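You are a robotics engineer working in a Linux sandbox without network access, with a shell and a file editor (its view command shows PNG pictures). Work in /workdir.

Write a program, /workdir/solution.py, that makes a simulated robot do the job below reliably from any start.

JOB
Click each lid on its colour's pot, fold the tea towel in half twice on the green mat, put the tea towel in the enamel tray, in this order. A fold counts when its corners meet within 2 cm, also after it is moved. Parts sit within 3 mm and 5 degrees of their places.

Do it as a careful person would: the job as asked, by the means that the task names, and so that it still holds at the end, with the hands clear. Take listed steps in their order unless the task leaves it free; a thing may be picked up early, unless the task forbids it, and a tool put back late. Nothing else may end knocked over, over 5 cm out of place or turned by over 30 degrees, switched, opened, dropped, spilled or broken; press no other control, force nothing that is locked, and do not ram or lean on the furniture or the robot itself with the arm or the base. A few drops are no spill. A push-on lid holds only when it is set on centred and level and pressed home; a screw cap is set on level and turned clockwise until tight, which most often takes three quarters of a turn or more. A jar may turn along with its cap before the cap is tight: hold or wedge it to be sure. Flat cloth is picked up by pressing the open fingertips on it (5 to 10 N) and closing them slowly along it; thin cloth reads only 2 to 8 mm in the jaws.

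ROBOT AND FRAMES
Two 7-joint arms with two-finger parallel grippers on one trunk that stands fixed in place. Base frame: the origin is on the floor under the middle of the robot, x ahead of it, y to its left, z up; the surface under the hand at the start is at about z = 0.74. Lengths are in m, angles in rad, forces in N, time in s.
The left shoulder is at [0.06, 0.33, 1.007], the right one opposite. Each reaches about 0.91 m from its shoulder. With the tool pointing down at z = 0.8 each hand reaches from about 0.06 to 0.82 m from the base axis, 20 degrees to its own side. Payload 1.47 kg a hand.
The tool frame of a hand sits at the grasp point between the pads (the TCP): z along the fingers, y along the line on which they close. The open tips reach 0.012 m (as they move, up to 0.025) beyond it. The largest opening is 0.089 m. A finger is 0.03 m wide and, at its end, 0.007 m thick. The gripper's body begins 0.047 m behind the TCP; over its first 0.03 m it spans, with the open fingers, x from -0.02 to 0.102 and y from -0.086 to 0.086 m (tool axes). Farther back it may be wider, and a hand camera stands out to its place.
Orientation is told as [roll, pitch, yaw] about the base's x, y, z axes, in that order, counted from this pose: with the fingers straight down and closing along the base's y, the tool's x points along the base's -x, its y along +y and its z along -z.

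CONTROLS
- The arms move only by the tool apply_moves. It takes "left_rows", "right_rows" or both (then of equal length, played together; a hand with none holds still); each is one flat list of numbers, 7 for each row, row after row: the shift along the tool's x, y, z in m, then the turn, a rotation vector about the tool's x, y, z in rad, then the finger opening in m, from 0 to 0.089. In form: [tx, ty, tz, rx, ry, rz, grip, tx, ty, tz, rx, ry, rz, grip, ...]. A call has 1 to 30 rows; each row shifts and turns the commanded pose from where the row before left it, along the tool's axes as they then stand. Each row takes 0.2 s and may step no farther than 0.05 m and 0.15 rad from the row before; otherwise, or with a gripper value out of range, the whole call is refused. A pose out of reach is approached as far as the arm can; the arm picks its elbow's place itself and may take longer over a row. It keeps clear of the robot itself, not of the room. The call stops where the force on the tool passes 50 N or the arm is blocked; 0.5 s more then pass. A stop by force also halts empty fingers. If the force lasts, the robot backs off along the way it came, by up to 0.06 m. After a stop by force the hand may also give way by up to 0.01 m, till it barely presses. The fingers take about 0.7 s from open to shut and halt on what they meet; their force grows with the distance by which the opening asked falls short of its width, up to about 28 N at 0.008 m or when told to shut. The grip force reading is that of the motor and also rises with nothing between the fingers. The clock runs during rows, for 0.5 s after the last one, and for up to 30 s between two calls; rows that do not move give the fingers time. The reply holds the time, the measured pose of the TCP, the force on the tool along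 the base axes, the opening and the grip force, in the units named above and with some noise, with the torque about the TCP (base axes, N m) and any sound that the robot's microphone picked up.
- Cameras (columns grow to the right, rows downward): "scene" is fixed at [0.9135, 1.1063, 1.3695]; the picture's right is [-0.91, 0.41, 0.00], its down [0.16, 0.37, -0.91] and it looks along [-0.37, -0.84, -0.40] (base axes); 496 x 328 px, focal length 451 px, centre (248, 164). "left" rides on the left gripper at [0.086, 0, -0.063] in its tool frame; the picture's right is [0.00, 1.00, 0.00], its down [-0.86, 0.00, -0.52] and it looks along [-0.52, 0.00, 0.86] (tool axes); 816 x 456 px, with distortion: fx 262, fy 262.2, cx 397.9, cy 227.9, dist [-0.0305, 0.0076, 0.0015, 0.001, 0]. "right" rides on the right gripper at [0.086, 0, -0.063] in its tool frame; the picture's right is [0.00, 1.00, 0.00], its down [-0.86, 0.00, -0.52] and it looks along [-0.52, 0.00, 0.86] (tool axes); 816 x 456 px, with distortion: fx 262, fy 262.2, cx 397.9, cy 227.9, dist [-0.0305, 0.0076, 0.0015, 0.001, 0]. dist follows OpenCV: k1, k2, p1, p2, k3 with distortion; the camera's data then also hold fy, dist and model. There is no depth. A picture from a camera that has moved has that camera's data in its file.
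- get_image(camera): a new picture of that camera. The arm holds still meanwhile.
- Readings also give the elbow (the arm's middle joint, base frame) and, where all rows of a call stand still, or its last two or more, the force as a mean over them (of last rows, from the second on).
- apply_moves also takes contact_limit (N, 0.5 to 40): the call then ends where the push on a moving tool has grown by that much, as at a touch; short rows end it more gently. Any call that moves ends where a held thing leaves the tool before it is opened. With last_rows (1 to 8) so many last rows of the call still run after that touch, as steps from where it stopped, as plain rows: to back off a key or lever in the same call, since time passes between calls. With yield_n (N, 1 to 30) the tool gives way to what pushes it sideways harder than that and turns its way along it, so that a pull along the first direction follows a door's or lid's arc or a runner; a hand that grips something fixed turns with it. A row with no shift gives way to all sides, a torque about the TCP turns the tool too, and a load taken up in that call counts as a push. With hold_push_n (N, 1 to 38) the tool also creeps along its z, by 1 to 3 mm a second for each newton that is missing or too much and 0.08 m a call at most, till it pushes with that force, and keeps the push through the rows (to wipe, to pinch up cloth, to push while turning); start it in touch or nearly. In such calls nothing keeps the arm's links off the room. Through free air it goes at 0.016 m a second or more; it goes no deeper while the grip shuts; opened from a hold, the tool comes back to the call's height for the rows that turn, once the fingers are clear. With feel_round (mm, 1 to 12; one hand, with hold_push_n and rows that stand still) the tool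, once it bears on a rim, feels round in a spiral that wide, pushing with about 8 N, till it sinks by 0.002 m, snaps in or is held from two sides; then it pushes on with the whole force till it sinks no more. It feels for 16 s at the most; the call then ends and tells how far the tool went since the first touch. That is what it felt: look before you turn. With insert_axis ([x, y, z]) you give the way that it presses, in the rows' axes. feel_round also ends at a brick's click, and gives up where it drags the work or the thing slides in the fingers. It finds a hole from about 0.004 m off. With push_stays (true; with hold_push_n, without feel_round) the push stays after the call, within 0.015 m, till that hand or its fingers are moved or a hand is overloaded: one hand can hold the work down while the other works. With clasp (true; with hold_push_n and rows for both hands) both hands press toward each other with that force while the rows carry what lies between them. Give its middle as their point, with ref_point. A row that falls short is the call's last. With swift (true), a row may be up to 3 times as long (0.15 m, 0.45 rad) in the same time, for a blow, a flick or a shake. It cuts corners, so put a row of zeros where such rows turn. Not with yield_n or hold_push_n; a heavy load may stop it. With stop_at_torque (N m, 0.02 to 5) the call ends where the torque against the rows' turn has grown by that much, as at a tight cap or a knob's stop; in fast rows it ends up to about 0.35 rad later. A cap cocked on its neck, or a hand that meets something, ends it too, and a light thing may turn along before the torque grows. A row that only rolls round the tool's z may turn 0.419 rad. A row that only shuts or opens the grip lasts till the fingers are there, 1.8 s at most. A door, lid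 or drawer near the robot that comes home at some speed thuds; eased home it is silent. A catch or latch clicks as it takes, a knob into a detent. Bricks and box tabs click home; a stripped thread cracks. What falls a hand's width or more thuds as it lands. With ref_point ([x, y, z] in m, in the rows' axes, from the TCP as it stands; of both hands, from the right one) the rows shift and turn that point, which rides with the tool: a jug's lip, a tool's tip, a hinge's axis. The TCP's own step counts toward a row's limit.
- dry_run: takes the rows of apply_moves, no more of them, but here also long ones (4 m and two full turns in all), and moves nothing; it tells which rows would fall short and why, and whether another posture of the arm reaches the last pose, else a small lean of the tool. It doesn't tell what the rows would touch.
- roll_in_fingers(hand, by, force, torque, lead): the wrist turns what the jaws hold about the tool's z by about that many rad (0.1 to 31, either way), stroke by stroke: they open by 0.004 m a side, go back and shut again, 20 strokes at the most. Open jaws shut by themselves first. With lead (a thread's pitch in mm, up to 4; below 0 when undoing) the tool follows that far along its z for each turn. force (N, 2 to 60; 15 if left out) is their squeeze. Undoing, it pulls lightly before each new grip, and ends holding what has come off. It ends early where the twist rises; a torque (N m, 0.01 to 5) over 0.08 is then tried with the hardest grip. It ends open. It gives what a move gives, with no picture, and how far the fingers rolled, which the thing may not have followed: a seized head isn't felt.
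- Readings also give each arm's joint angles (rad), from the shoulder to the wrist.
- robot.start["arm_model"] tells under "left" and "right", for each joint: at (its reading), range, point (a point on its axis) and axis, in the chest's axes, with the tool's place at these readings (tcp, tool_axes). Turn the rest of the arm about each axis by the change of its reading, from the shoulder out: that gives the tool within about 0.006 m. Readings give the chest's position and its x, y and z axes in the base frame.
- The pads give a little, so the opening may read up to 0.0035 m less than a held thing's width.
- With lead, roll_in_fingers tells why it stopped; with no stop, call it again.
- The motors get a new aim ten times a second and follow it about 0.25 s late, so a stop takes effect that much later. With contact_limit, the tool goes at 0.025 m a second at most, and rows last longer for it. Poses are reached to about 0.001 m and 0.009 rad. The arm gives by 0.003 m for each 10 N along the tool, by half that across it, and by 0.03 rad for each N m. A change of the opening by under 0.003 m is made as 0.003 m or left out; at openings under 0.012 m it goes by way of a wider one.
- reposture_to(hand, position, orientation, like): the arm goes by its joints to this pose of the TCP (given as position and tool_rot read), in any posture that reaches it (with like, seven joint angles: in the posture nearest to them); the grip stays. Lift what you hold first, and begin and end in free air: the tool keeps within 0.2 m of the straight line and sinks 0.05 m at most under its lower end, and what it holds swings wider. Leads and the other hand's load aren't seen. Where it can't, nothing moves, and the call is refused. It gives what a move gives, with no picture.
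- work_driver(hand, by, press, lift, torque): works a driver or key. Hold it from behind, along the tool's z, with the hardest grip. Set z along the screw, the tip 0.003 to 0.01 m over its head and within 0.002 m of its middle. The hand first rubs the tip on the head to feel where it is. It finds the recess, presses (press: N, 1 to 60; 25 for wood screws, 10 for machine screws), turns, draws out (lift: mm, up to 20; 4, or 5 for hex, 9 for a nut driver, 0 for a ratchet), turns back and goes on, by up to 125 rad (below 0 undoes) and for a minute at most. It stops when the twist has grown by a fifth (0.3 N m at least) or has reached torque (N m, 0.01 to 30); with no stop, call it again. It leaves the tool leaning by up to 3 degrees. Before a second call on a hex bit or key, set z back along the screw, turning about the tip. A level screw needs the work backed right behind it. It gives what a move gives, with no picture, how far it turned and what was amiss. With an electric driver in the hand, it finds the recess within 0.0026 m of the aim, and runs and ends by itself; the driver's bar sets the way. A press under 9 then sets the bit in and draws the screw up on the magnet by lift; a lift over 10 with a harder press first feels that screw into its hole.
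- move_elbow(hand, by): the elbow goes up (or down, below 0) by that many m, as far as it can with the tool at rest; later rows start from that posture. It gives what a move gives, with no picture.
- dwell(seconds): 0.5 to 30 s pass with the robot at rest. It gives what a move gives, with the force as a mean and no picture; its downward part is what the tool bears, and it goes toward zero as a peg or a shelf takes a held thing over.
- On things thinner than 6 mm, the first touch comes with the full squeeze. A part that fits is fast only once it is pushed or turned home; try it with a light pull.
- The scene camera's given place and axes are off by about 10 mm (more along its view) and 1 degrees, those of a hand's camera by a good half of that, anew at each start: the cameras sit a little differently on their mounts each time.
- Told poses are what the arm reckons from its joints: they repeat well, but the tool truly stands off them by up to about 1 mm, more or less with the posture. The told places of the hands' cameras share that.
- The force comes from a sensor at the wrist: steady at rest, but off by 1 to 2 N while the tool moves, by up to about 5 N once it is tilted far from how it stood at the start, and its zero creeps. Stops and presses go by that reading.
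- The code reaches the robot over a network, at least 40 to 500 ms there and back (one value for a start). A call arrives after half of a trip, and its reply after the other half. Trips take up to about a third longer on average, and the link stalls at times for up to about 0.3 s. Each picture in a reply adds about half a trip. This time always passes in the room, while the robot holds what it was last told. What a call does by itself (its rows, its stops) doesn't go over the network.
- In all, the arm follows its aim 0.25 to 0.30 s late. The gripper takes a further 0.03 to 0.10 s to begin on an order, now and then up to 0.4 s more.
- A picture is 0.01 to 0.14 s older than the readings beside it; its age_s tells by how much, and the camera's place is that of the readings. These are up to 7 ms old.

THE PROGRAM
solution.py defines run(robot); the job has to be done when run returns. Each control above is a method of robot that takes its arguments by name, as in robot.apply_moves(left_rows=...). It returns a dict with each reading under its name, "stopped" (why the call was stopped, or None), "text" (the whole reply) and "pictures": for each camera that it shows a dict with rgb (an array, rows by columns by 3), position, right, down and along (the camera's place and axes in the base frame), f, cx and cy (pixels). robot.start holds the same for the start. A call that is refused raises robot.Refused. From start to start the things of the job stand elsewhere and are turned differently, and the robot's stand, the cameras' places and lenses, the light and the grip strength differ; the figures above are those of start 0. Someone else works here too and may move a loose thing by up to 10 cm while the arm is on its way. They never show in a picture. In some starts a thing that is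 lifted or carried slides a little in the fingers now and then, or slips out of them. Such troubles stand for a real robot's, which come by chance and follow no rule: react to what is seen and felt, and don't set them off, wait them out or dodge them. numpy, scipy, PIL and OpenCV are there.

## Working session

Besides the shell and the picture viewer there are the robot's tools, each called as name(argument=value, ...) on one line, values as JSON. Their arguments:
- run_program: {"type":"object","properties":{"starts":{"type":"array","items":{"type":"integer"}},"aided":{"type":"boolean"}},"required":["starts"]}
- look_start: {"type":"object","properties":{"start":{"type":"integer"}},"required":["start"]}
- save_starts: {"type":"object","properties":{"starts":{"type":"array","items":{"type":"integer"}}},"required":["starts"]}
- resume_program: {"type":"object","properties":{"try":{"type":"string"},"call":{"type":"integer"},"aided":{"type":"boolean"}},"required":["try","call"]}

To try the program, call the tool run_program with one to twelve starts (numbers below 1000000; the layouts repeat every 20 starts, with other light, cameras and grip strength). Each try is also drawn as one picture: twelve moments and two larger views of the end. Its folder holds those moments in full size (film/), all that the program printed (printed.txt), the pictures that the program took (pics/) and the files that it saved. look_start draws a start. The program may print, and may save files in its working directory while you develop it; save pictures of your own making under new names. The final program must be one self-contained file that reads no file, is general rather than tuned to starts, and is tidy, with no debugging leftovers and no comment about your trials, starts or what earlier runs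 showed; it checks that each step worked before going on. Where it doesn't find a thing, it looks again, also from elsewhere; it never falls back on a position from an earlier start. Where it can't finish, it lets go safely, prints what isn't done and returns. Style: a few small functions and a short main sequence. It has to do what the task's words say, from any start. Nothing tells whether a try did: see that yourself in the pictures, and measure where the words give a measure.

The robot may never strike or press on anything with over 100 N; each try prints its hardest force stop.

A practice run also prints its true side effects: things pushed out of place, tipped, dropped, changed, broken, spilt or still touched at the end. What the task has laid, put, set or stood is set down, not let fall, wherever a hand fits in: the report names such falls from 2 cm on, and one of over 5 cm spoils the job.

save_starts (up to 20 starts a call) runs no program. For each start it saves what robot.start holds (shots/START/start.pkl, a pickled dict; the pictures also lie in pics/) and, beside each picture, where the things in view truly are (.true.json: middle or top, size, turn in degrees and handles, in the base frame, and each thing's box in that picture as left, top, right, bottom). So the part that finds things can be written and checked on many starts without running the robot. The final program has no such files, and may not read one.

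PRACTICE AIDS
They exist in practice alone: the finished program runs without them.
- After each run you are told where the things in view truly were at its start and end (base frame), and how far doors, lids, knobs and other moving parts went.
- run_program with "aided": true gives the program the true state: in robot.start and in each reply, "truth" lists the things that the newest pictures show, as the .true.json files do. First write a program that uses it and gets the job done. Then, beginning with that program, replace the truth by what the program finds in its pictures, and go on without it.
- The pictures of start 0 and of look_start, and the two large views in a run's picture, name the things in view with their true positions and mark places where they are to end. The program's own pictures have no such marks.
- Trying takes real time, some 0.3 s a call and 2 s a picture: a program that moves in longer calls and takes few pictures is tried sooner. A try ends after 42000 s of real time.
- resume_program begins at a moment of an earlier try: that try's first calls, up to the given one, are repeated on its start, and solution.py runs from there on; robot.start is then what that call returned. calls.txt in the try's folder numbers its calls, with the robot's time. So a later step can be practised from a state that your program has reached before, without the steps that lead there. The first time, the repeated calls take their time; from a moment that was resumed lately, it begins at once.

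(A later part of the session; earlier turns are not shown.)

View /workdir/dev/m_scene.png

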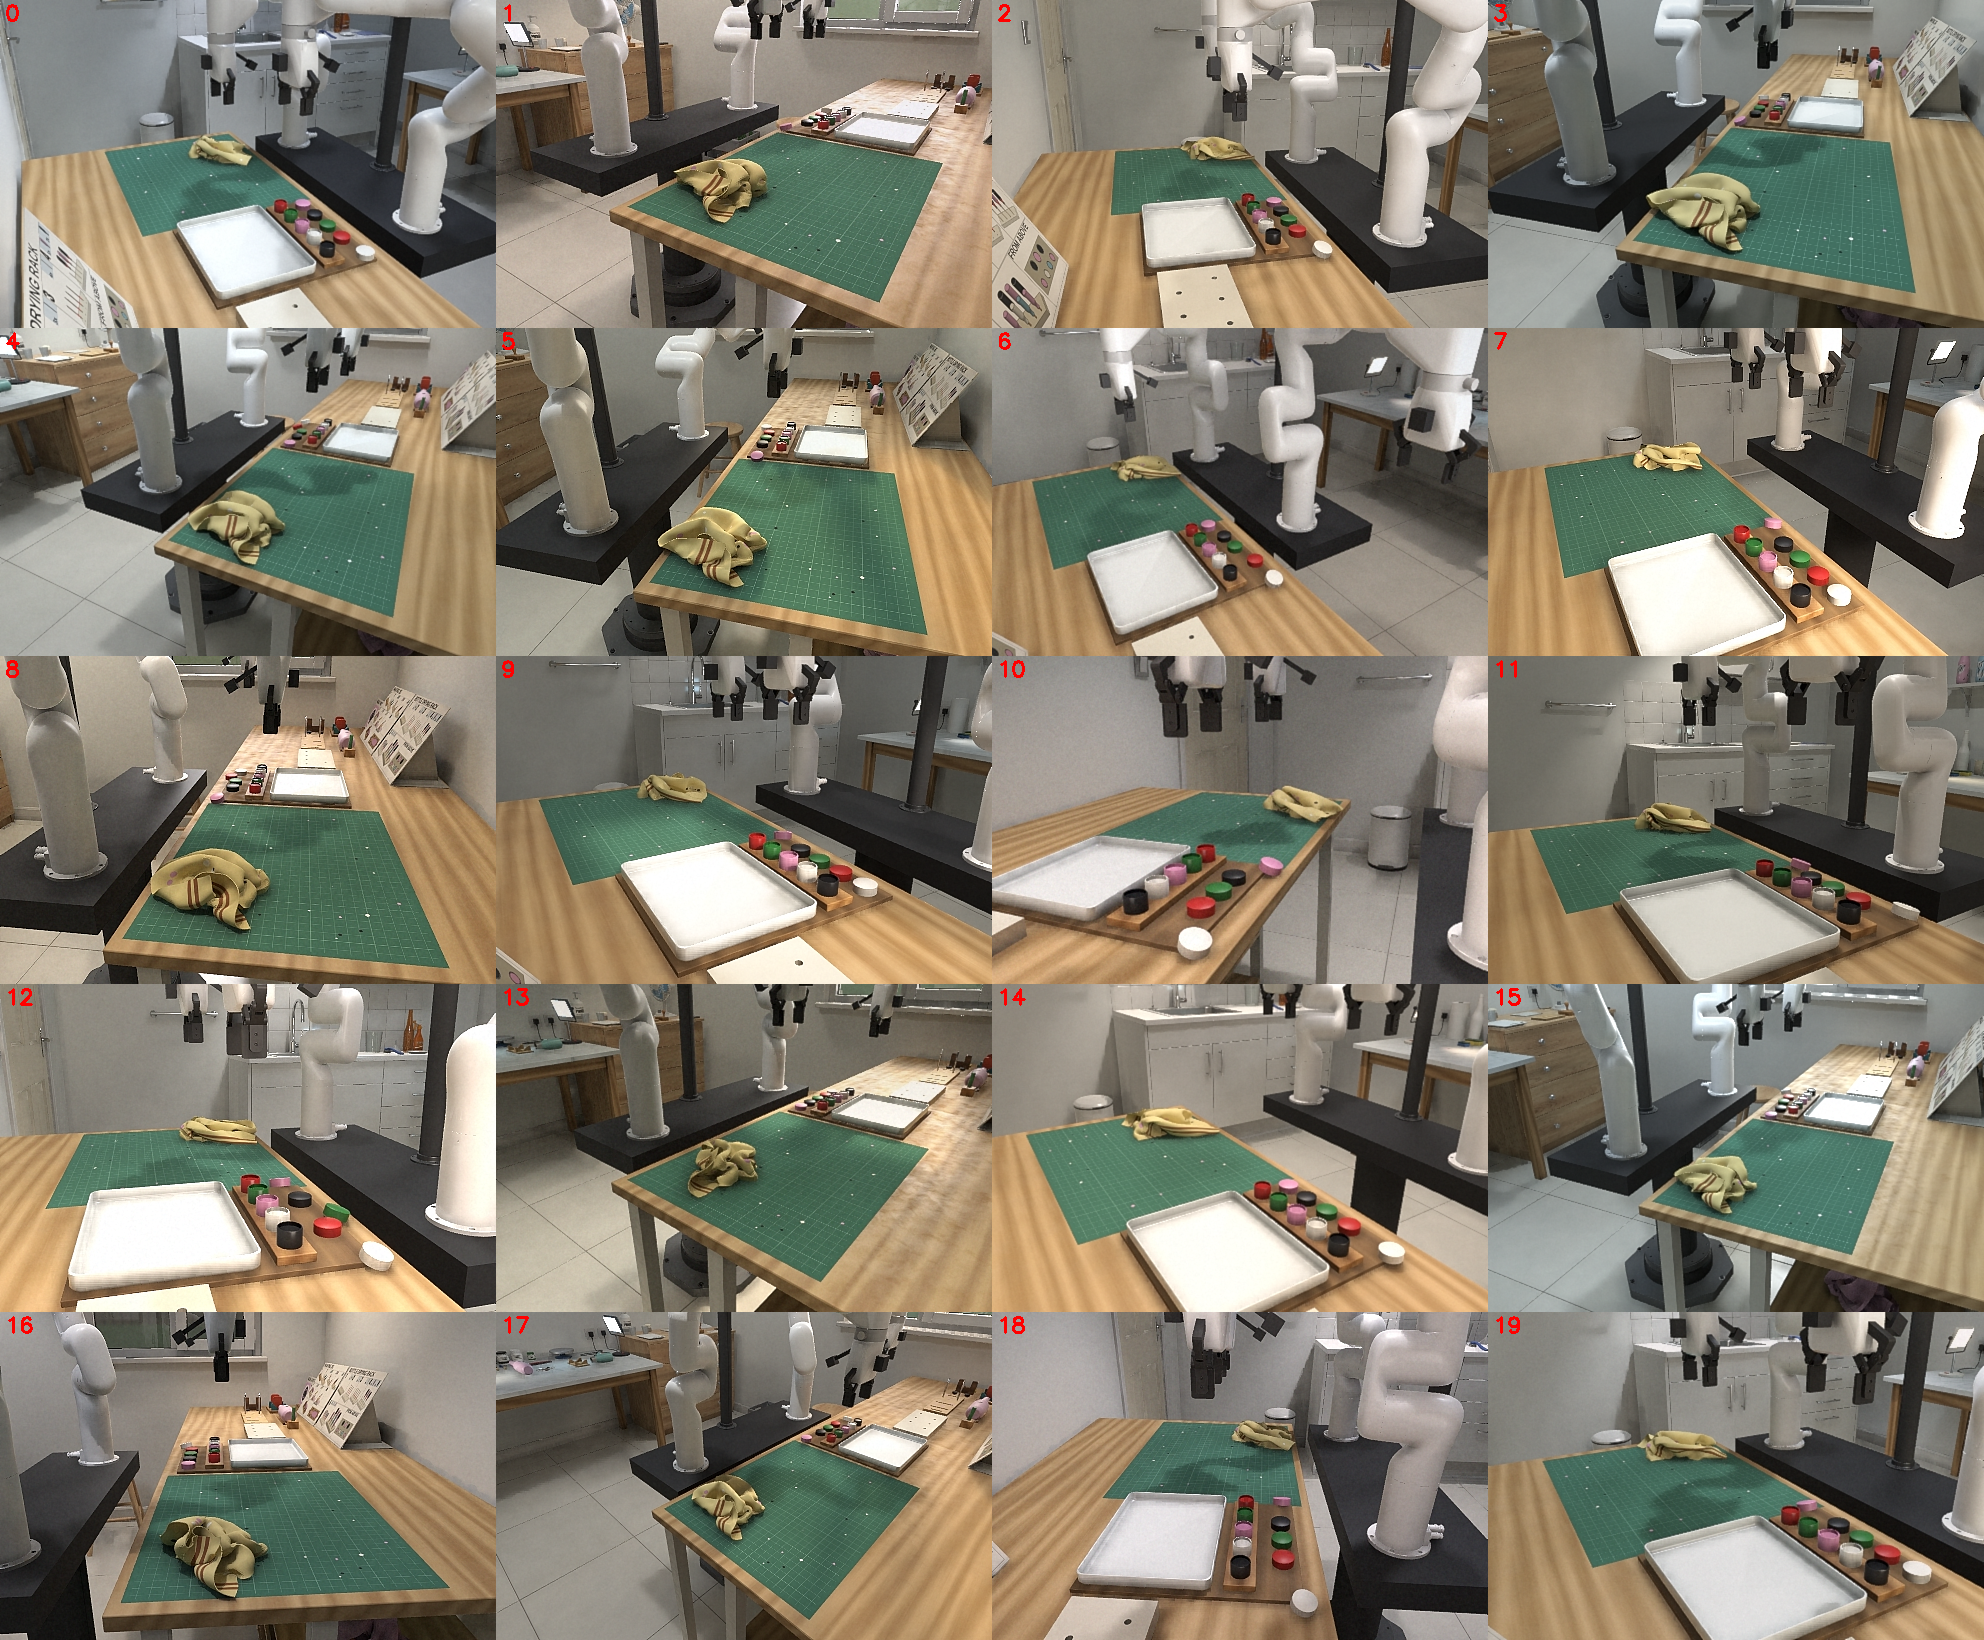

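View /workdir/dev/m_left.png

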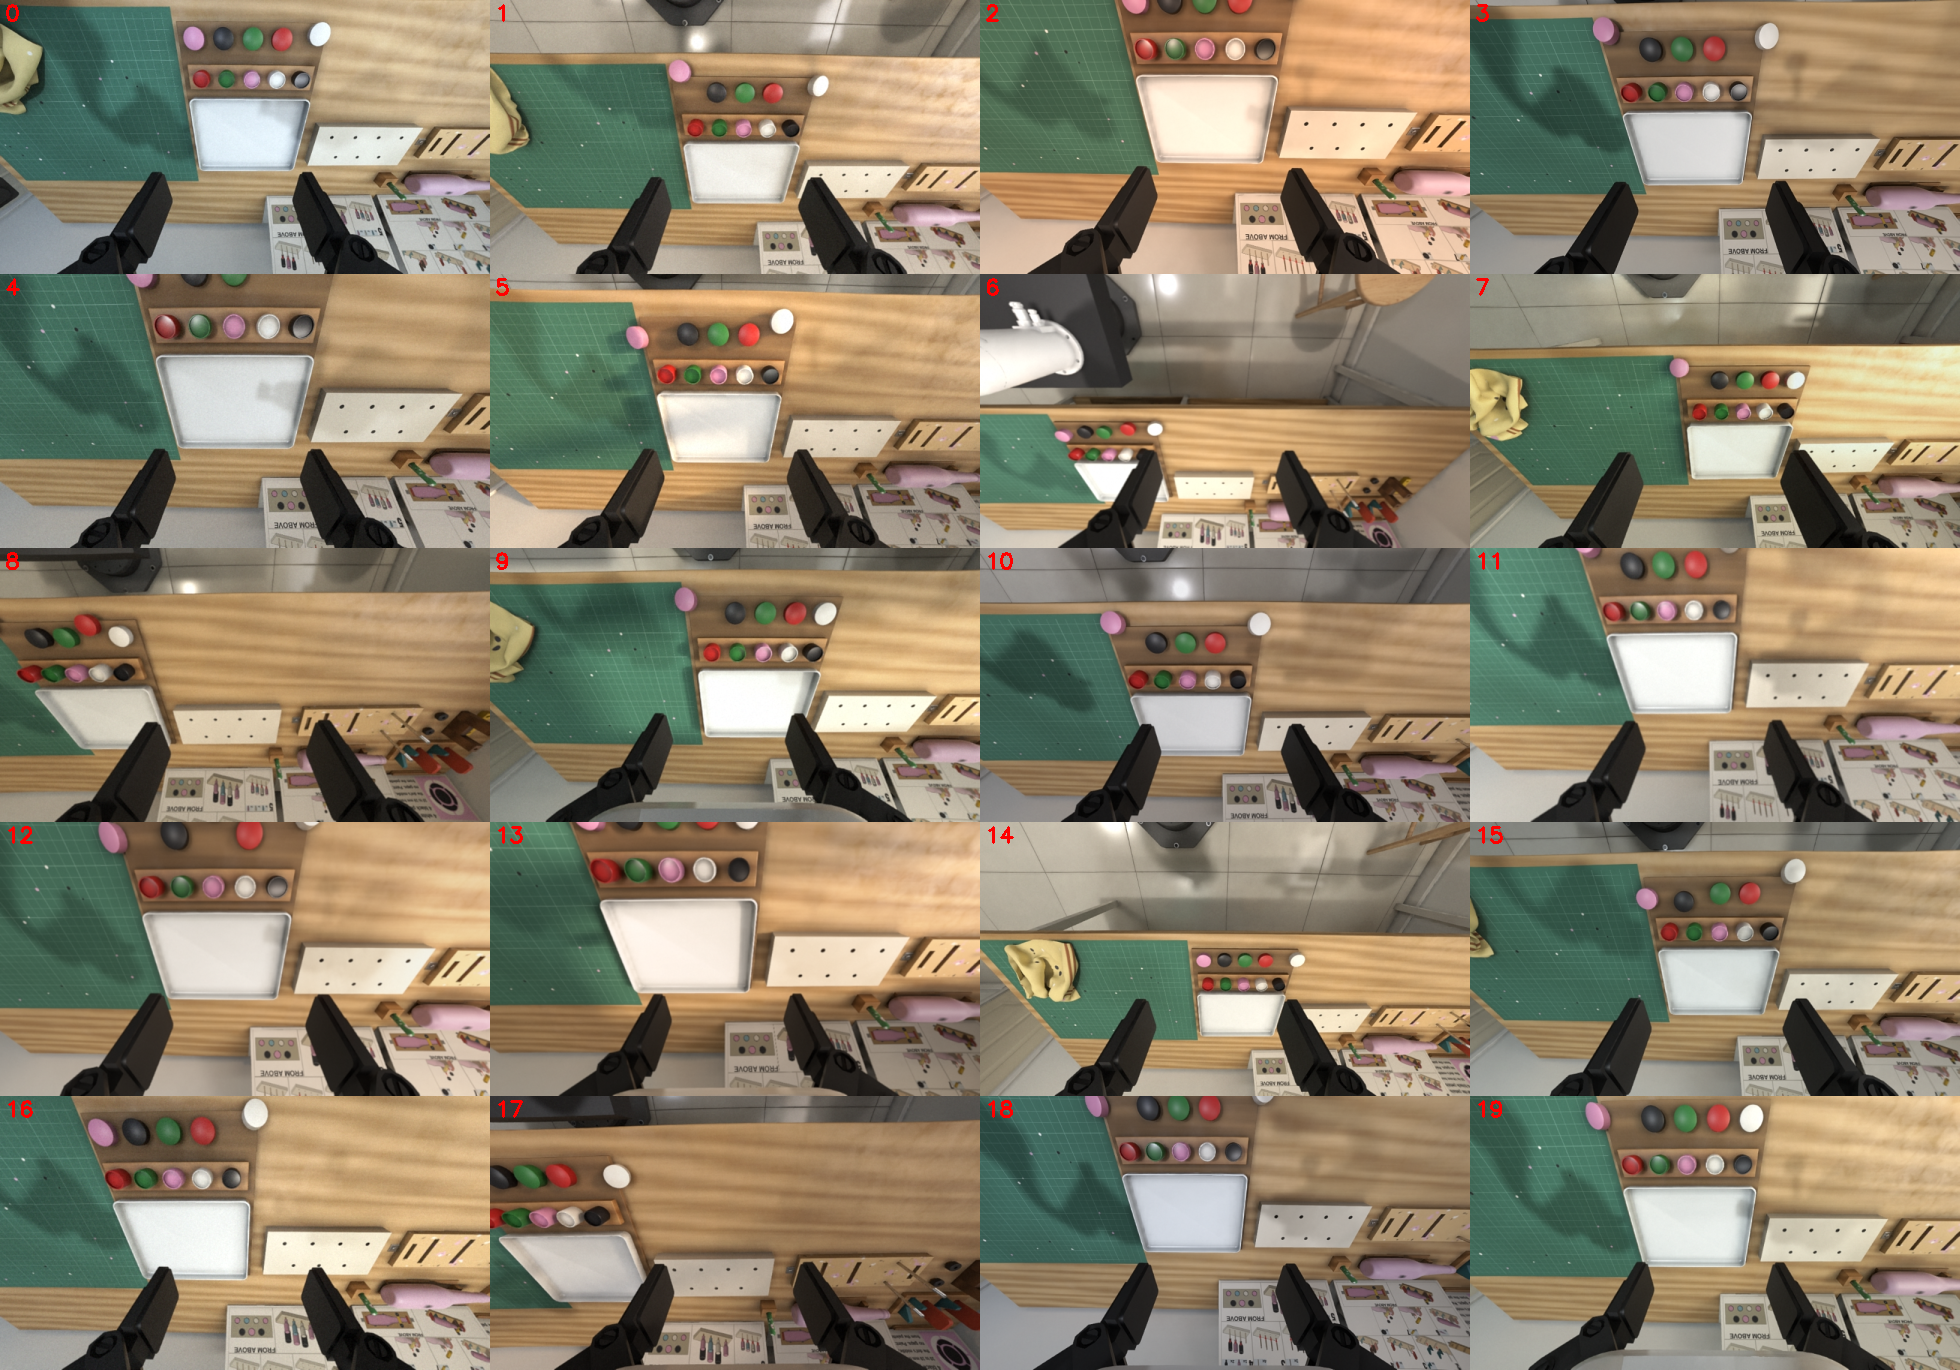

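View /workdir/dev/m_right.png

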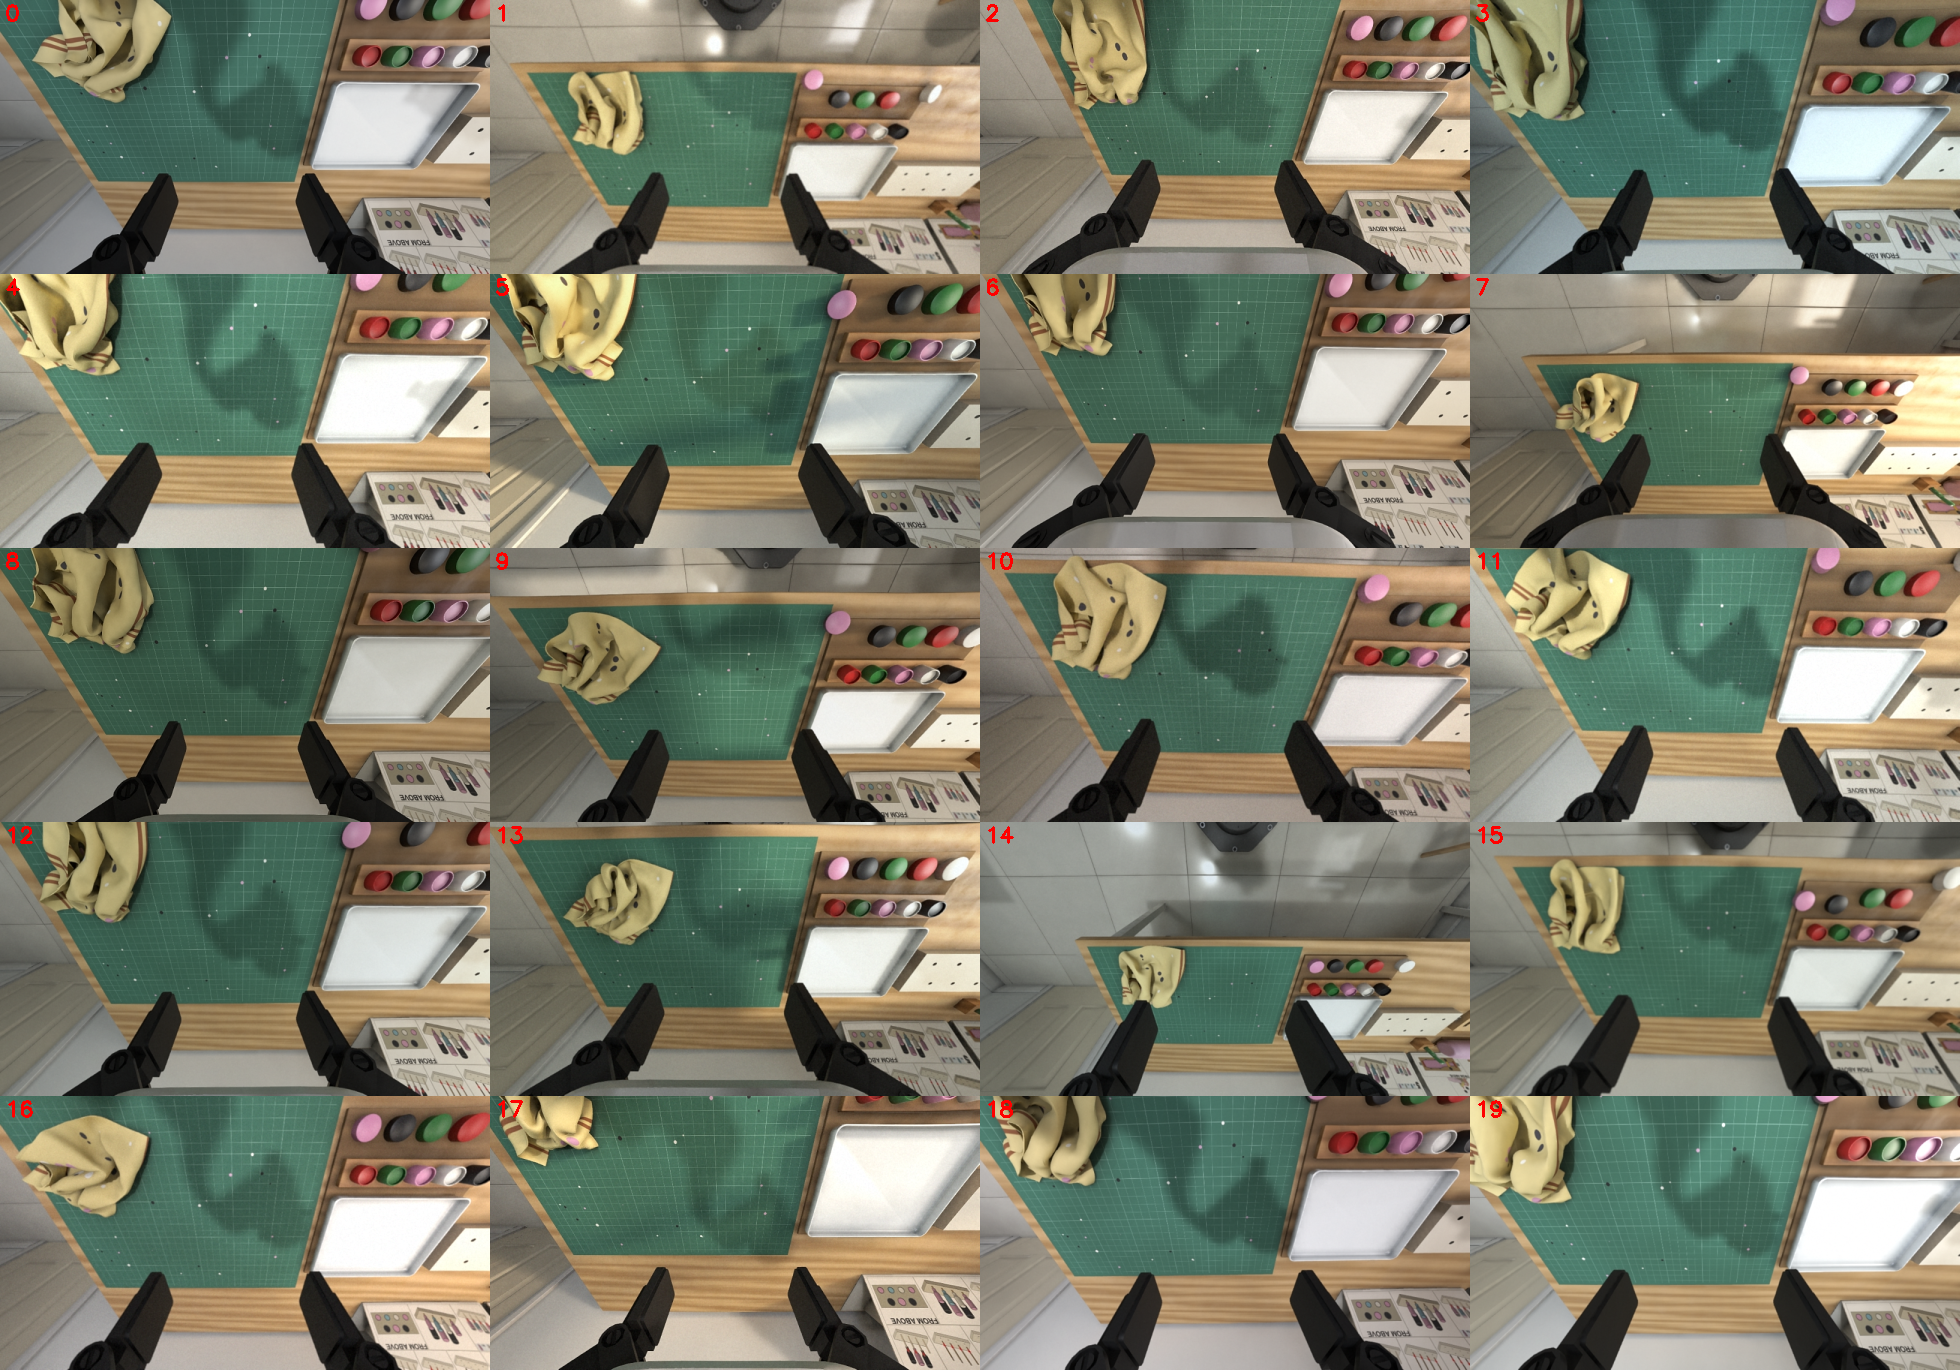

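```bash
cd /workdir; cat > dev/lib0.py <<'E'
import time, pickle
import numpy as np, cv2
from scipy.spatial.transform import Rotation as Rot

DOWN = np.diag([-1.0, 1.0, -1.0])
def rot(yaw=0, pitch=0, roll=0):
    return Rot.from_euler('xyz', [roll, pitch, yaw]).as_matrix() @ DOWN

class Bot:
    def __init__(s, robot):
        s.r = robot; s.last = robot.start
        s.grip = {h: min(0.089, robot.start[h + '_finger_gap']) for h in ('left', 'right')}
    def pose(s, h):
        return np.array(s.last[h + '_position']), Rot.from_euler('xyz', s.last[h + '_tool_rot']).as_matrix() @ DOWN
    def rows(s, h, ways, n_list, grip):
        p, R = s.pose(h); out = []
        g0 = s.grip[h]
        for (q, Q), n in zip(ways, n_list):
            q = p if q is None else np.array(q, float); Q = R if Q is None else Q
            rv = Rot.from_matrix(R.T @ Q).as_rotvec()
            d = (q - p) / n
            for i in range(n):
                out.append([*(R.T @ d), *(rv / n), grip])
                R = R @ Rot.from_rotvec(rv / n).as_matrix()
            p = q
        return out
    def go(s, step=0.045, grip=None, opts={}, **tg):
        hs = list(tg); nw = len(tg[hs[0]])
        ns = [1] * nw
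        for h in hs:
            p, R = s.pose(h)
            for i, (q, Q) in enumerate(tg[h]):
                q = p if q is None else np.array(q, float); Q = R if Q is None else Q
                ns[i] = max(ns[i], int(np.ceil(np.linalg.norm(q - p) / step)), int(np.ceil(Rot.from_matrix(R.T @ Q).magnitude() / 0.14)))
                p, R = q, Q
        if grip is not None:
            for h in hs: s.grip[h] = grip
        rows = {h: s.rows(h, tg[h], ns, s.grip[h]) for h in hs}
        for k in range(0, sum(ns), 30):
            s.call('apply_moves', **{h + '_rows': [float(v) for r in rows[h][k:k + 30] for v in r] for h in hs}, **opts)
            if s.last['stopped']: break
        return s.last
    def call(s, name, **kw):
        t = time.time()
        r = getattr(s.r, name)(**kw)
        if 'left_position' in r: s.last = r
        hs = [h for h in ('left', 'right') if h + '_rows' in kw]
        print(name, 't=%.1f' % s.last['time_s'], 'real %.1f' % (time.time() - t), *[(h, s.last[h + '_position'], s.last[h + '_tool_rot'], 'F', s.last[h + '_wrist_force'], 'gap', s.last[h + '_finger_gap'], s.last[h + '_gripper_force']) for h in hs], r['stopped'] or '', flush=True)
        return r
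    def fingers(s, h, gaps, **opts):
        s.grip[h] = gaps[-1]
        return s.call('apply_moves', **{h + '_rows': [v for g in gaps for v in [0, 0, 0, 0, 0, 0, float(g)]]}, **opts)
    def pic(s, cam):
        r = s.call('get_image', camera=cam)
        s.truth = r.get('truth')
        return r['pictures'][cam]
def towel(truth):
    things = truth['things'] if isinstance(truth, dict) else truth
    return [t for t in things if t['name'] == 'tea towel']
E
cat > dev/e1.py <<'E'
def run(robot):
    b = Bot(robot)
    print(robot.start.get('truth'))
    b.go(right=[([0.42, -0.34, 1.0], rot(0, 0.3))])
    print(b.last['text']); print(b.last.keys())
    b.pic('right'); print(b.truth)
    T = towel(b.truth)[0]
    c = np.array(T['own_corners'][3]); m = np.array(T['centre'])
    d = (m - c)[:2]; d /= np.linalg.norm(d)
    p = c[:2] + d * 0.02
    b.go(right=[([*p, 0.82], rot(0.5))], grip=0.05)
    b.pic('right')
    b.go(right=[([*p, 0.78], None)])
    b.go(right=[([*p, 0.745], None)], step=0.005, opts=dict(contact_limit=5))
    print(b.last['text'])
    b.fingers('right', np.linspace(0.05, 0, 10).tolist() + [0, 0], hold_push_n=7)
    print(b.last['text'])
    b.pic('right')
    b.go(right=[([*p, 0.9], None), ([0.45, -0.2, 1.35], rot(0))])
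    b.call('dwell', seconds=1)
    b.pic('right'); b.pic('scene'); print(towel(b.truth))
    b.go(left=[([0.45, 0.15, 1.1], rot(-1.57, -0.8))])
    b.pic('left'); print(towel(b.truth))
E
cat dev/lib0.py dev/e1.py > solution.py
```

```text
(no output)
```

run_program(starts=[0], aided=true)

```text
start 0: the program ran to its end; ended at 26 s after 14 calls; force stops 0; side effects: paint towel is still touched; picture: runs/002_start0/film.png
truly, at the start (base frame, m): pot lid middle [0.307, 0.209, 0.757], turned -90.0 degrees; pot lid middle [0.296, 0.409, 0.757], turned -54.0 degrees; pot lid middle [0.307, 0.147, 0.757], turned -90.0 degrees; pot lid middle [0.307, 0.27, 0.757], turned -90.0 degrees; pot lid middle [0.307, 0.332, 0.757], turned -90.0 degrees; tea towel middle [0.379, -0.346, 0.761], its own corners [[0.412, -0.306, 0.741], [0.424, -0.482, 0.745], [0.39, -0.353, 0.796], [0.312, -0.227, 0.741]], 25% lying open; green mat top [0.5, -0.22, 0.74], turned 90.0 degrees; enamel tray top [0.55, 0.27, 0.753], turned -90.0 degrees; finger paint set middle [0.385, 0.27, 0.769], turned -90.0 degrees; finger paint board middle [0.475, 0.27, 0.744], turned -90.0 degrees; enamel tray middle [0.55, 0.27, 0.761], turned -90.0 degrees
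truly, at the end (base frame, m): pot lid middle [0.307, 0.209, 0.757], turned -90.0 degrees; pot lid middle [0.296, 0.409, 0.757], turned -54.0 degrees; pot lid middle [0.307, 0.147, 0.757], turned -90.0 degrees; pot lid middle [0.307, 0.27, 0.757], turned -90.0 degrees; pot lid middle [0.307, 0.332, 0.757], turned -90.0 degrees; tea towel middle [0.451, -0.207, 1.136], its own corners [[0.501, -0.185, 1.045], [0.425, -0.229, 0.92], [0.416, -0.237, 1.03], [0.493, -0.174, 1.234]], 12% lying open; green mat top [0.5, -0.22, 0.74], turned 90.0 degrees; enamel tray top [0.55, 0.27, 0.753], turned -90.0 degrees; finger paint set middle [0.385, 0.27, 0.769], turned -90.0 degrees; finger paint board middle [0.475, 0.27, 0.744], turned -90.0 degrees; enamel tray middle [0.55, 0.27, 0.761], turned -90.0 degrees

right_gripper_force: 0.2
right_joint angles: [1.054, -0.222, -0.857, 2.92, -0.433, 0.4, -3.021]
right_elbow: [0.0787, -0.3761, 1.3002]
right joints allow a turn about the tool's z of: [6.283, -0.524]
chest position: [0.0001, -0.0, 1.007]
chest axes: [[1.0, 0.0, 0.0], [0.0, 1.0, 0.0], [0.0, 0.0, 1.0]]
stopped in row 5 (right hand): the force on the tool changed by as much as was asked; the commanded pose now lies on the row's line, as far along as the tool got
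apply_moves t=15.5 real 147.4 ('right', [0.3228, -0.243, 0.7678], [0.002, -0.007, 0.494], 'F', [0.1, -0.6, 5.8], 'gap', 0.0065, 3.7) 
time_s: 15.5
left_position: [0.3997, 0.2336, 1.0816]
left_tool_rot: [0.0, -0.002, 0.0]
left_wrist_force: [-0.2, 0.1, 0.0]
left_mean force: [-0.16, 0.14, 0.05]
left_ft_torque: [-0.01, -0.05, 0.0]
left_finger_gap: 0.0888
left_gripper_force: 0.0
left_joint angles: [1.456, -0.726, -0.801, 2.093, -0.499, 1.599, -2.358]
left_elbow: [0.0781, 0.5009, 1.2499]
right_position: [0.3228, -0.243, 0.7678]
right_tool_rot: [0.002, -0.007, 0.494]
right_wrist_force: [0.1, -0.6, 5.8]
right_mean force: [-0.72, -0.09, 7.1]
right_ft_torque: [0.03, 0.01, -0.01]
right_finger_gap: 0.0065
right_gripper_force: 3.7
right_joint angles: [1.044, -0.232, -0.846, 2.922, -0.445, 0.405, -3.012]
right_elbow: [0.077, -0.379, 1.2998]
right joints allow a turn about the tool's z of: [6.283, -0.524]
chest position: [-0.0, -0.0, 1.007]
chest axes: [[1.0, 0.0, 0.0001], [0.0, 1.0, 0.0], [-0.0001, 0.0, 1.0]]
get_image t=15.5 real 6.2 
apply_moves t=19.8 real 61.5 ('right', [0.444, -0.2025, 1.3182], [-0.005, 0.003, 0.035], 'F', [-0.1, -0.2, -0.1], 'gap', 0.0032, 28.2) 
dwell t=21.5 real 25.3 
get_image t=21.5 real 5.9 
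get_image t=21.5 real 6.3 
[{'name': 'tea towel', 'centre': [0.451, -0.207, 1.137], 'corners': [[0.366, -0.167, 1.027], [0.462, -0.28, 1.0], [0.54, -0.263, 1.068], [0.409, -0.126, 1.013]], 'top_z': 1.316, 'own_corners': [[0.502, -0.188, 1.044], [0.423, -0.227, 0.921], [0.416, -0.238, 1.03], [0.494, -0.174, 1.234]], 'lies_open': 0.12}]
apply_moves t=25.4 real 49.0 ('left', [0.4411, 0.1617, 1.0975], [-0.117, -0.686, -1.26], 'F', [-0.2, 0.1, -0.5], 'gap', 0.0888, 0.1) 
get_image t=25.4 real 5.1 
[{'name': 'tea towel', 'centre': [0.451, -0.207, 1.136], 'corners': [[0.366, -0.182, 1.029], [0.526, -0.27, 1.067], [0.537, -0.247, 1.064], [0.408, -0.126, 1.012]], 'top_z': 1.316, 'own_corners': [[0.502, -0.185, 1.045], [0.425, -0.229, 0.92], [0.415, -0.238, 1.03], [0.494, -0.172, 1.235]], 'lies_open': 0.12}]
```

```bash
cd /workdir; ls -R runs/002_start0; cat runs/002_start0/calls.txt; cut -c1-400 runs/002_start0/printed.txt
```

```text
runs/002_start0:
calls.txt
film
film.png
pics
printed.txt
solution.py

runs/002_start0/film:
00_0s.png
01_0s.png
02_6s.png
03_6s.png
04_16s.png
05_16s.png
06_22s.png
07_22s.png
08_22s.png
09_22s.png
10_26s.png
11_26s.png

runs/002_start0/pics:
000_left.json
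000_left.png
000_right.json
000_right.png
000_scene.json
000_scene.png
002_right.json
002_right.png
004_right.json
004_right.png
010_right.json
010_right.png
014_right.json
014_right.png
015_scene.json
015_scene.png
017_left.json
017_left.png
1 2.0 s apply_moves
2 2.2 s get_image
3 4.3 s apply_moves
4 4.5 s get_image
5 5.6 s apply_moves
6 7.4 s apply_moves
7 15.5 s apply_moves
8 15.7 s get_image
9 19.8 s apply_moves
10 21.5 s dwell
11 21.7 s get_image
12 22.1 s get_image
13 25.4 s apply_moves
14 25.6 s get_image
[{'name': 'pot lid', 'centre': [0.307, 0.209, 0.757], 'size': [0.042, 0.042, 0.016], 'yaw': -90.0, 'tilt': 0, 'foot_top_z': [0.749, 0.765]}, {'name': 'pot lid', 'centre': [0.296, 0.409, 0.757], 'size': [0.042, 0.042, 0.016], 'yaw': -54.0, 'tilt': 0, 'foot_top_z': [0.749, 0.765]}, {'name': 'pot lid', 'centre': [0.307, 0.147, 0.757], 'size': [0.042, 0.042, 0.016], 'yaw': -90.0, 'tilt': 0, 'foot_top_
apply_moves t=2.0 real 8.7 ('right', [0.4191, -0.3388, 1.0002], [-0.002, 0.3, 0.004], 'F', [-0.2, 0.5, 0.2], 'gap', 0.0888, 0.1) 
time_s: 2.0
left_position: [0.3997, 0.2335, 1.0814]
left_tool_rot: [0.0, -0.002, 0.0]
left_wrist_force: [-0.2, 0.1, 0.1]
left_ft_torque: [-0.01, -0.05, -0.01]
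left_finger_gap: 0.0888
left_gripper_force: 0.1
left_joint angles: [1.456, -0.728, -0.801, 2.093, -0.499, 1.599, -2.358]
left_elbow: [0.0781, 0.5009, 1.2499]
right_position: [0.4191, -0.3388, 1.0002]
right_tool_rot: [-0.002, 0.3, 0.004]
right_wrist_force: [-0.2, 0.5, 0.2]
right_ft_torque: [-0.06, -0.03, 0.01]
right_finger_gap: 0.0888
right_gripper_force: 0.1
right_joint angles: [0.752, -0.187, -0.716, 2.061, -0.106, 1.525, -3.061]
right_elbow: [0.072, -0.3659, 1.3018]
right joints allow a turn about the tool's z of: [6.109, 0.0]
chest position: [0.0001, 0.0001, 1.007]
chest axes: [[1.0, 0.0, 0.0], [0.0, 1.0, -0.0001], [0.0, 0.0001, 1.0]]
dict_keys(['stopped', 'text', 'time_s', 'left_position', 'left_tool_rot', 'left_wrist_force', 'left_ft_torque', 'left_finger_gap', 'left_gripper_force', 'left_joint angles', 'left_elbow', 'right_position', 'right_tool_rot', 'right_wrist_force', 'right_ft_torque', 'right_finger_gap', 'right_gripper_force', 'right_joint angles', 'right_elbow', "right joints allow a turn about the tool's z of", 'ches
get_image t=2.0 real 2.9 
[{'name': 'pot lid', 'centre': [0.307, 0.209, 0.757], 'size': [0.042, 0.042, 0.016], 'yaw': -90.0, 'tilt': 0, 'foot_top_z': [0.749, 0.765]}, {'name': 'pot lid', 'centre': [0.296, 0.409, 0.757], 'size': [0.042, 0.042, 0.016], 'yaw': -54.0, 'tilt': 0, 'foot_top_z': [0.749, 0.765]}, {'name': 'pot lid', 'centre': [0.307, 0.147, 0.757], 'size': [0.042, 0.042, 0.016], 'yaw': -90.0, 'tilt': 0, 'foot_top_
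apply_moves t=4.3 real 10.4 ('right', [0.3227, -0.2446, 0.8201], [0.0, 0.0, 0.494], 'F', [-0.1, -0.2, 0.0], 'gap', 0.0499, 0.0) 
get_image t=4.3 real 2.5 
apply_moves t=5.6 real 6.7 ('right', [0.3222, -0.2448, 0.7803], [0.003, 0.0, 0.492], 'F', [-0.1, -0.2, 0.1], 'gap', 0.0499, 0.1) 
apply_moves t=7.4 real 25.3 ('right', [0.3226, -0.244, 0.7662], [0.002, -0.002, 0.492], 'F', [-0.2, -0.2, 1.7], 'gap', 0.0499, 0.2) stopped in row 5 (right hand): the force on the tool changed by as much as was asked; the commanded pose now lies on the row's line, as far along as the tool got
time_s: 7.4
left_position: [0.3997, 0.2335, 1.0816]
left_tool_rot: [0.0, -0.002, 0.0]
left_wrist_force: [-0.1, 0.1, 0.1]
left_ft_torque: [0.0, -0.04, -0.01]
left_finger_gap: 0.0888
left_gripper_force: 0.1
left_joint angles: [1.456, -0.726, -0.801, 2.093, -0.499, 1.599, -2.358]
left_elbow: [0.0781, 0.5009, 1.2499]
right_position: [0.3226, -0.244, 0.7662]
right_tool_rot: [0.002, -0.002, 0.492]
right_wrist_force: [-0.2, -0.2, 1.7]
right_ft_torque: [0.02, -0.03, 0.0]
right_finger_gap: 0.0499
right_gripper_force: 0.2
right_joint angles: [1.054, -0.222, -0.857, 2.92, -0.433, 0.4, -3.021]
right_elbow: [0.0787, -0.3761, 1.3002]
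right joints allow a turn about the tool's z of: [6.283, -0.524]
chest position: [0.0001, -0.0, 1.007]
chest axes: [[1.0, 0.0, 0.0], [0.0, 1.0, 0.0], [0.0, 0.0, 1.0]]
stopped in row 5 (right hand): the force on the tool changed by as much as was asked; the commanded pose now lies on the row's line, as far along as the tool got
apply_moves t=15.5 real 147.4 ('right', [0.3228, -0.243, 0.7678], [0.002, -0.007, 0.494], 'F', [0.1, -0.6, 5.8], 'gap', 0.0065, 3.7) 
time_s: 15.5
left_position: [0.3997, 0.2336, 1.0816]
left_tool_rot: [0.0, -0.002, 0.0]
left_wrist_force: [-0.2, 0.1, 0.0]
left_mean force: [-0.16, 0.14, 0.05]
left_ft_torque: [-0.01, -0.05, 0.0]
left_finger_gap: 0.0888
left_gripper_force: 0.0
left_joint angles: [1.456, -0.726, -0.801, 2.093, -0.499, 1.599, -2.358]
left_elbow: [0.0781, 0.5009, 1.2499]
right_position: [0.3228, -0.243, 0.7678]
right_tool_rot: [0.002, -0.007, 0.494]
right_wrist_force: [0.1, -0.6, 5.8]
right_mean force: [-0.72, -0.09, 7.1]
right_ft_torque: [0.03, 0.01, -0.01]
right_finger_gap: 0.0065
right_gripper_force: 3.7
right_joint angles: [1.044, -0.232, -0.846, 2.922, -0.445, 0.405, -3.012]
right_elbow: [0.077, -0.379, 1.2998]
right joints allow a turn about the tool's z of: [6.283, -0.524]
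chest position: [-0.0, -0.0, 1.007]
chest axes: [[1.0, 0.0, 0.0001], [0.0, 1.0, 0.0], [-0.0001, 0.0, 1.0]]
get_image t=15.5 real 6.2 
apply_moves t=19.8 real 61.5 ('right', [0.444, -0.2025, 1.3182], [-0.005, 0.003, 0.035], 'F', [-0.1, -0.2, -0.1], 'gap', 0.0032, 28.2) 
dwell t=21.5 real 25.3 
get_image t=21.5 real 5.9 
get_image t=21.5 real 6.3 
[{'name': 'tea towel', 'centre': [0.451, -0.207, 1.137], 'corners': [[0.366, -0.167, 1.027], [0.462, -0.28, 1.0], [0.54, -0.263, 1.068], [0.409, -0.126, 1.013]], 'top_z': 1.316, 'own_corners': [[0.502, -0.188, 1.044], [0.423, -0.227, 0.921], [0.416, -0.238, 1.03], [0.494, -0.174, 1.234]], 'lies_open': 0.12}]
apply_moves t=25.4 real 49.0 ('left', [0.4411, 0.1617, 1.0975], [-0.117, -0.686, -1.26], 'F', [-0.2, 0.1, -0.5], 'gap', 0.0888, 0.1) 
get_image t=25.4 real 5.1 
[{'name': 'tea towel', 'centre': [0.451, -0.207, 1.136], 'corners': [[0.366, -0.182, 1.029], [0.526, -0.27, 1.067], [0.537, -0.247, 1.064], [0.408, -0.126, 1.012]], 'top_z': 1.316, 'own_corners': [[0.502, -0.185, 1.045], [0.425, -0.229, 0.92], [0.415, -0.238, 1.03], [0.494, -0.172, 1.235]], 'lies_open': 0.12}]
```

View /workdir/runs/002_start0/film.png

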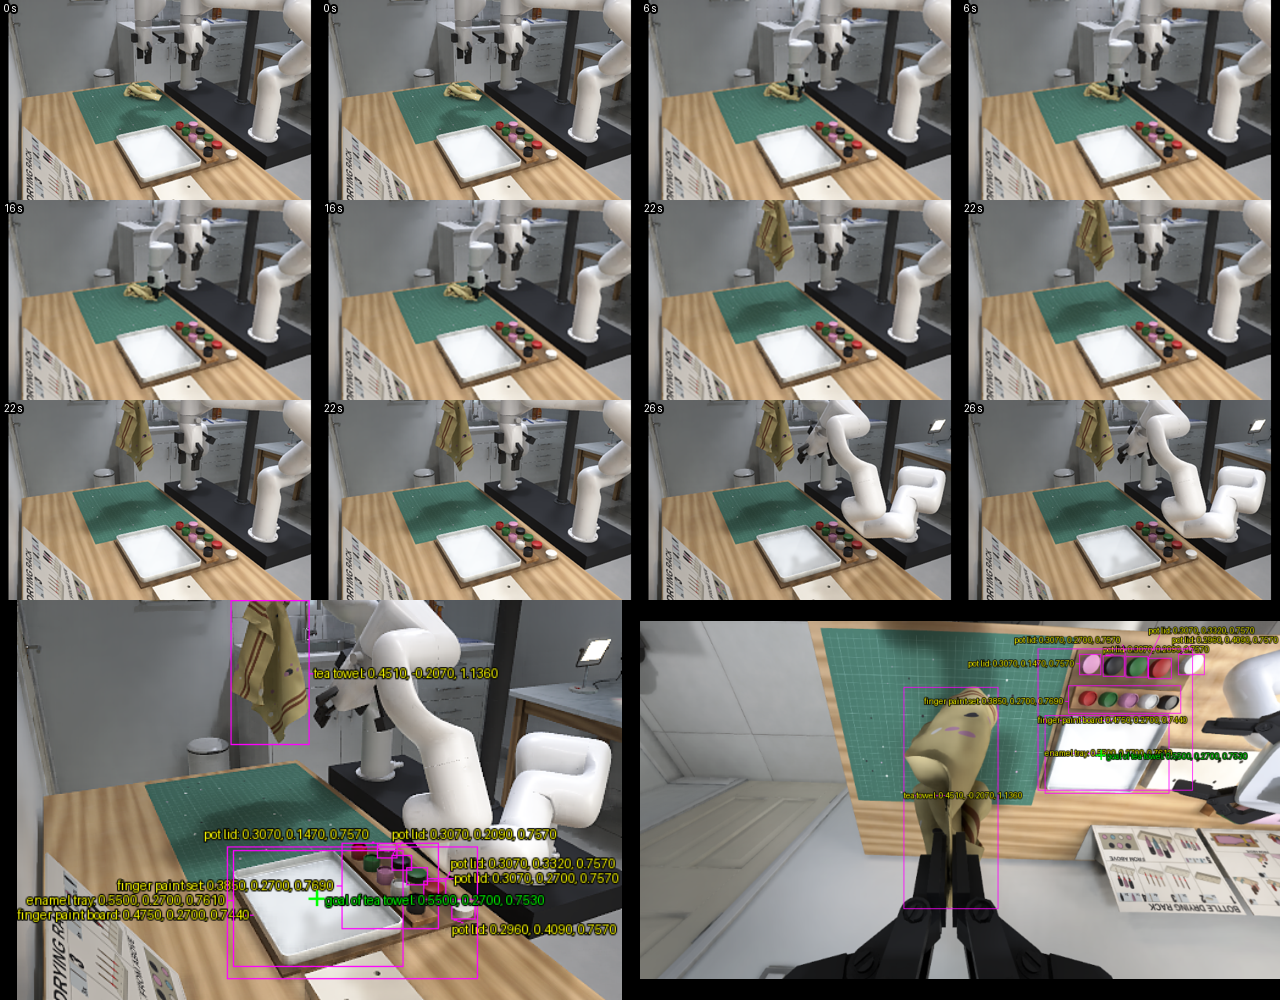

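```bash
cd /workdir; which gcc g++ cc clang tcc rustc go; python3 -V; pip list 2>/dev/null; lscpu | head -20; python3 - <<'E'
import cv2, numpy as np
P='runs/002_start0/pics/'
ims=[cv2.imread(P+n) for n in ('002_right.png','004_right.png','010_right.png','017_left.png')]
cv2.imwrite('dev/v.png',np.vstack([np.hstack(ims[:2]),np.hstack(ims[2:])]))
E
```

```text
Python 3.13.15which: no gcc in (/usr/local/sbin:/usr/local/bin:/usr/sbin:/usr/bin:/sbin:/bin)
which: no g++ in (/usr/local/sbin:/usr/local/bin:/usr/sbin:/usr/bin:/sbin:/bin)
which: no cc in (/usr/local/sbin:/usr/local/bin:/usr/sbin:/usr/bin:/sbin:/bin)
which: no clang in (/usr/local/sbin:/usr/local/bin:/usr/sbin:/usr/bin:/sbin:/bin)
which: no tcc in (/usr/local/sbin:/usr/local/bin:/usr/sbin:/usr/bin:/sbin:/bin)
which: no rustc in (/usr/local/sbin:/usr/local/bin:/usr/sbin:/usr/bin:/sbin:/bin)
which: no go in (/usr/local/sbin:/usr/local/bin:/usr/sbin:/usr/bin:/sbin:/bin)
bash: lscpu: command not found
```

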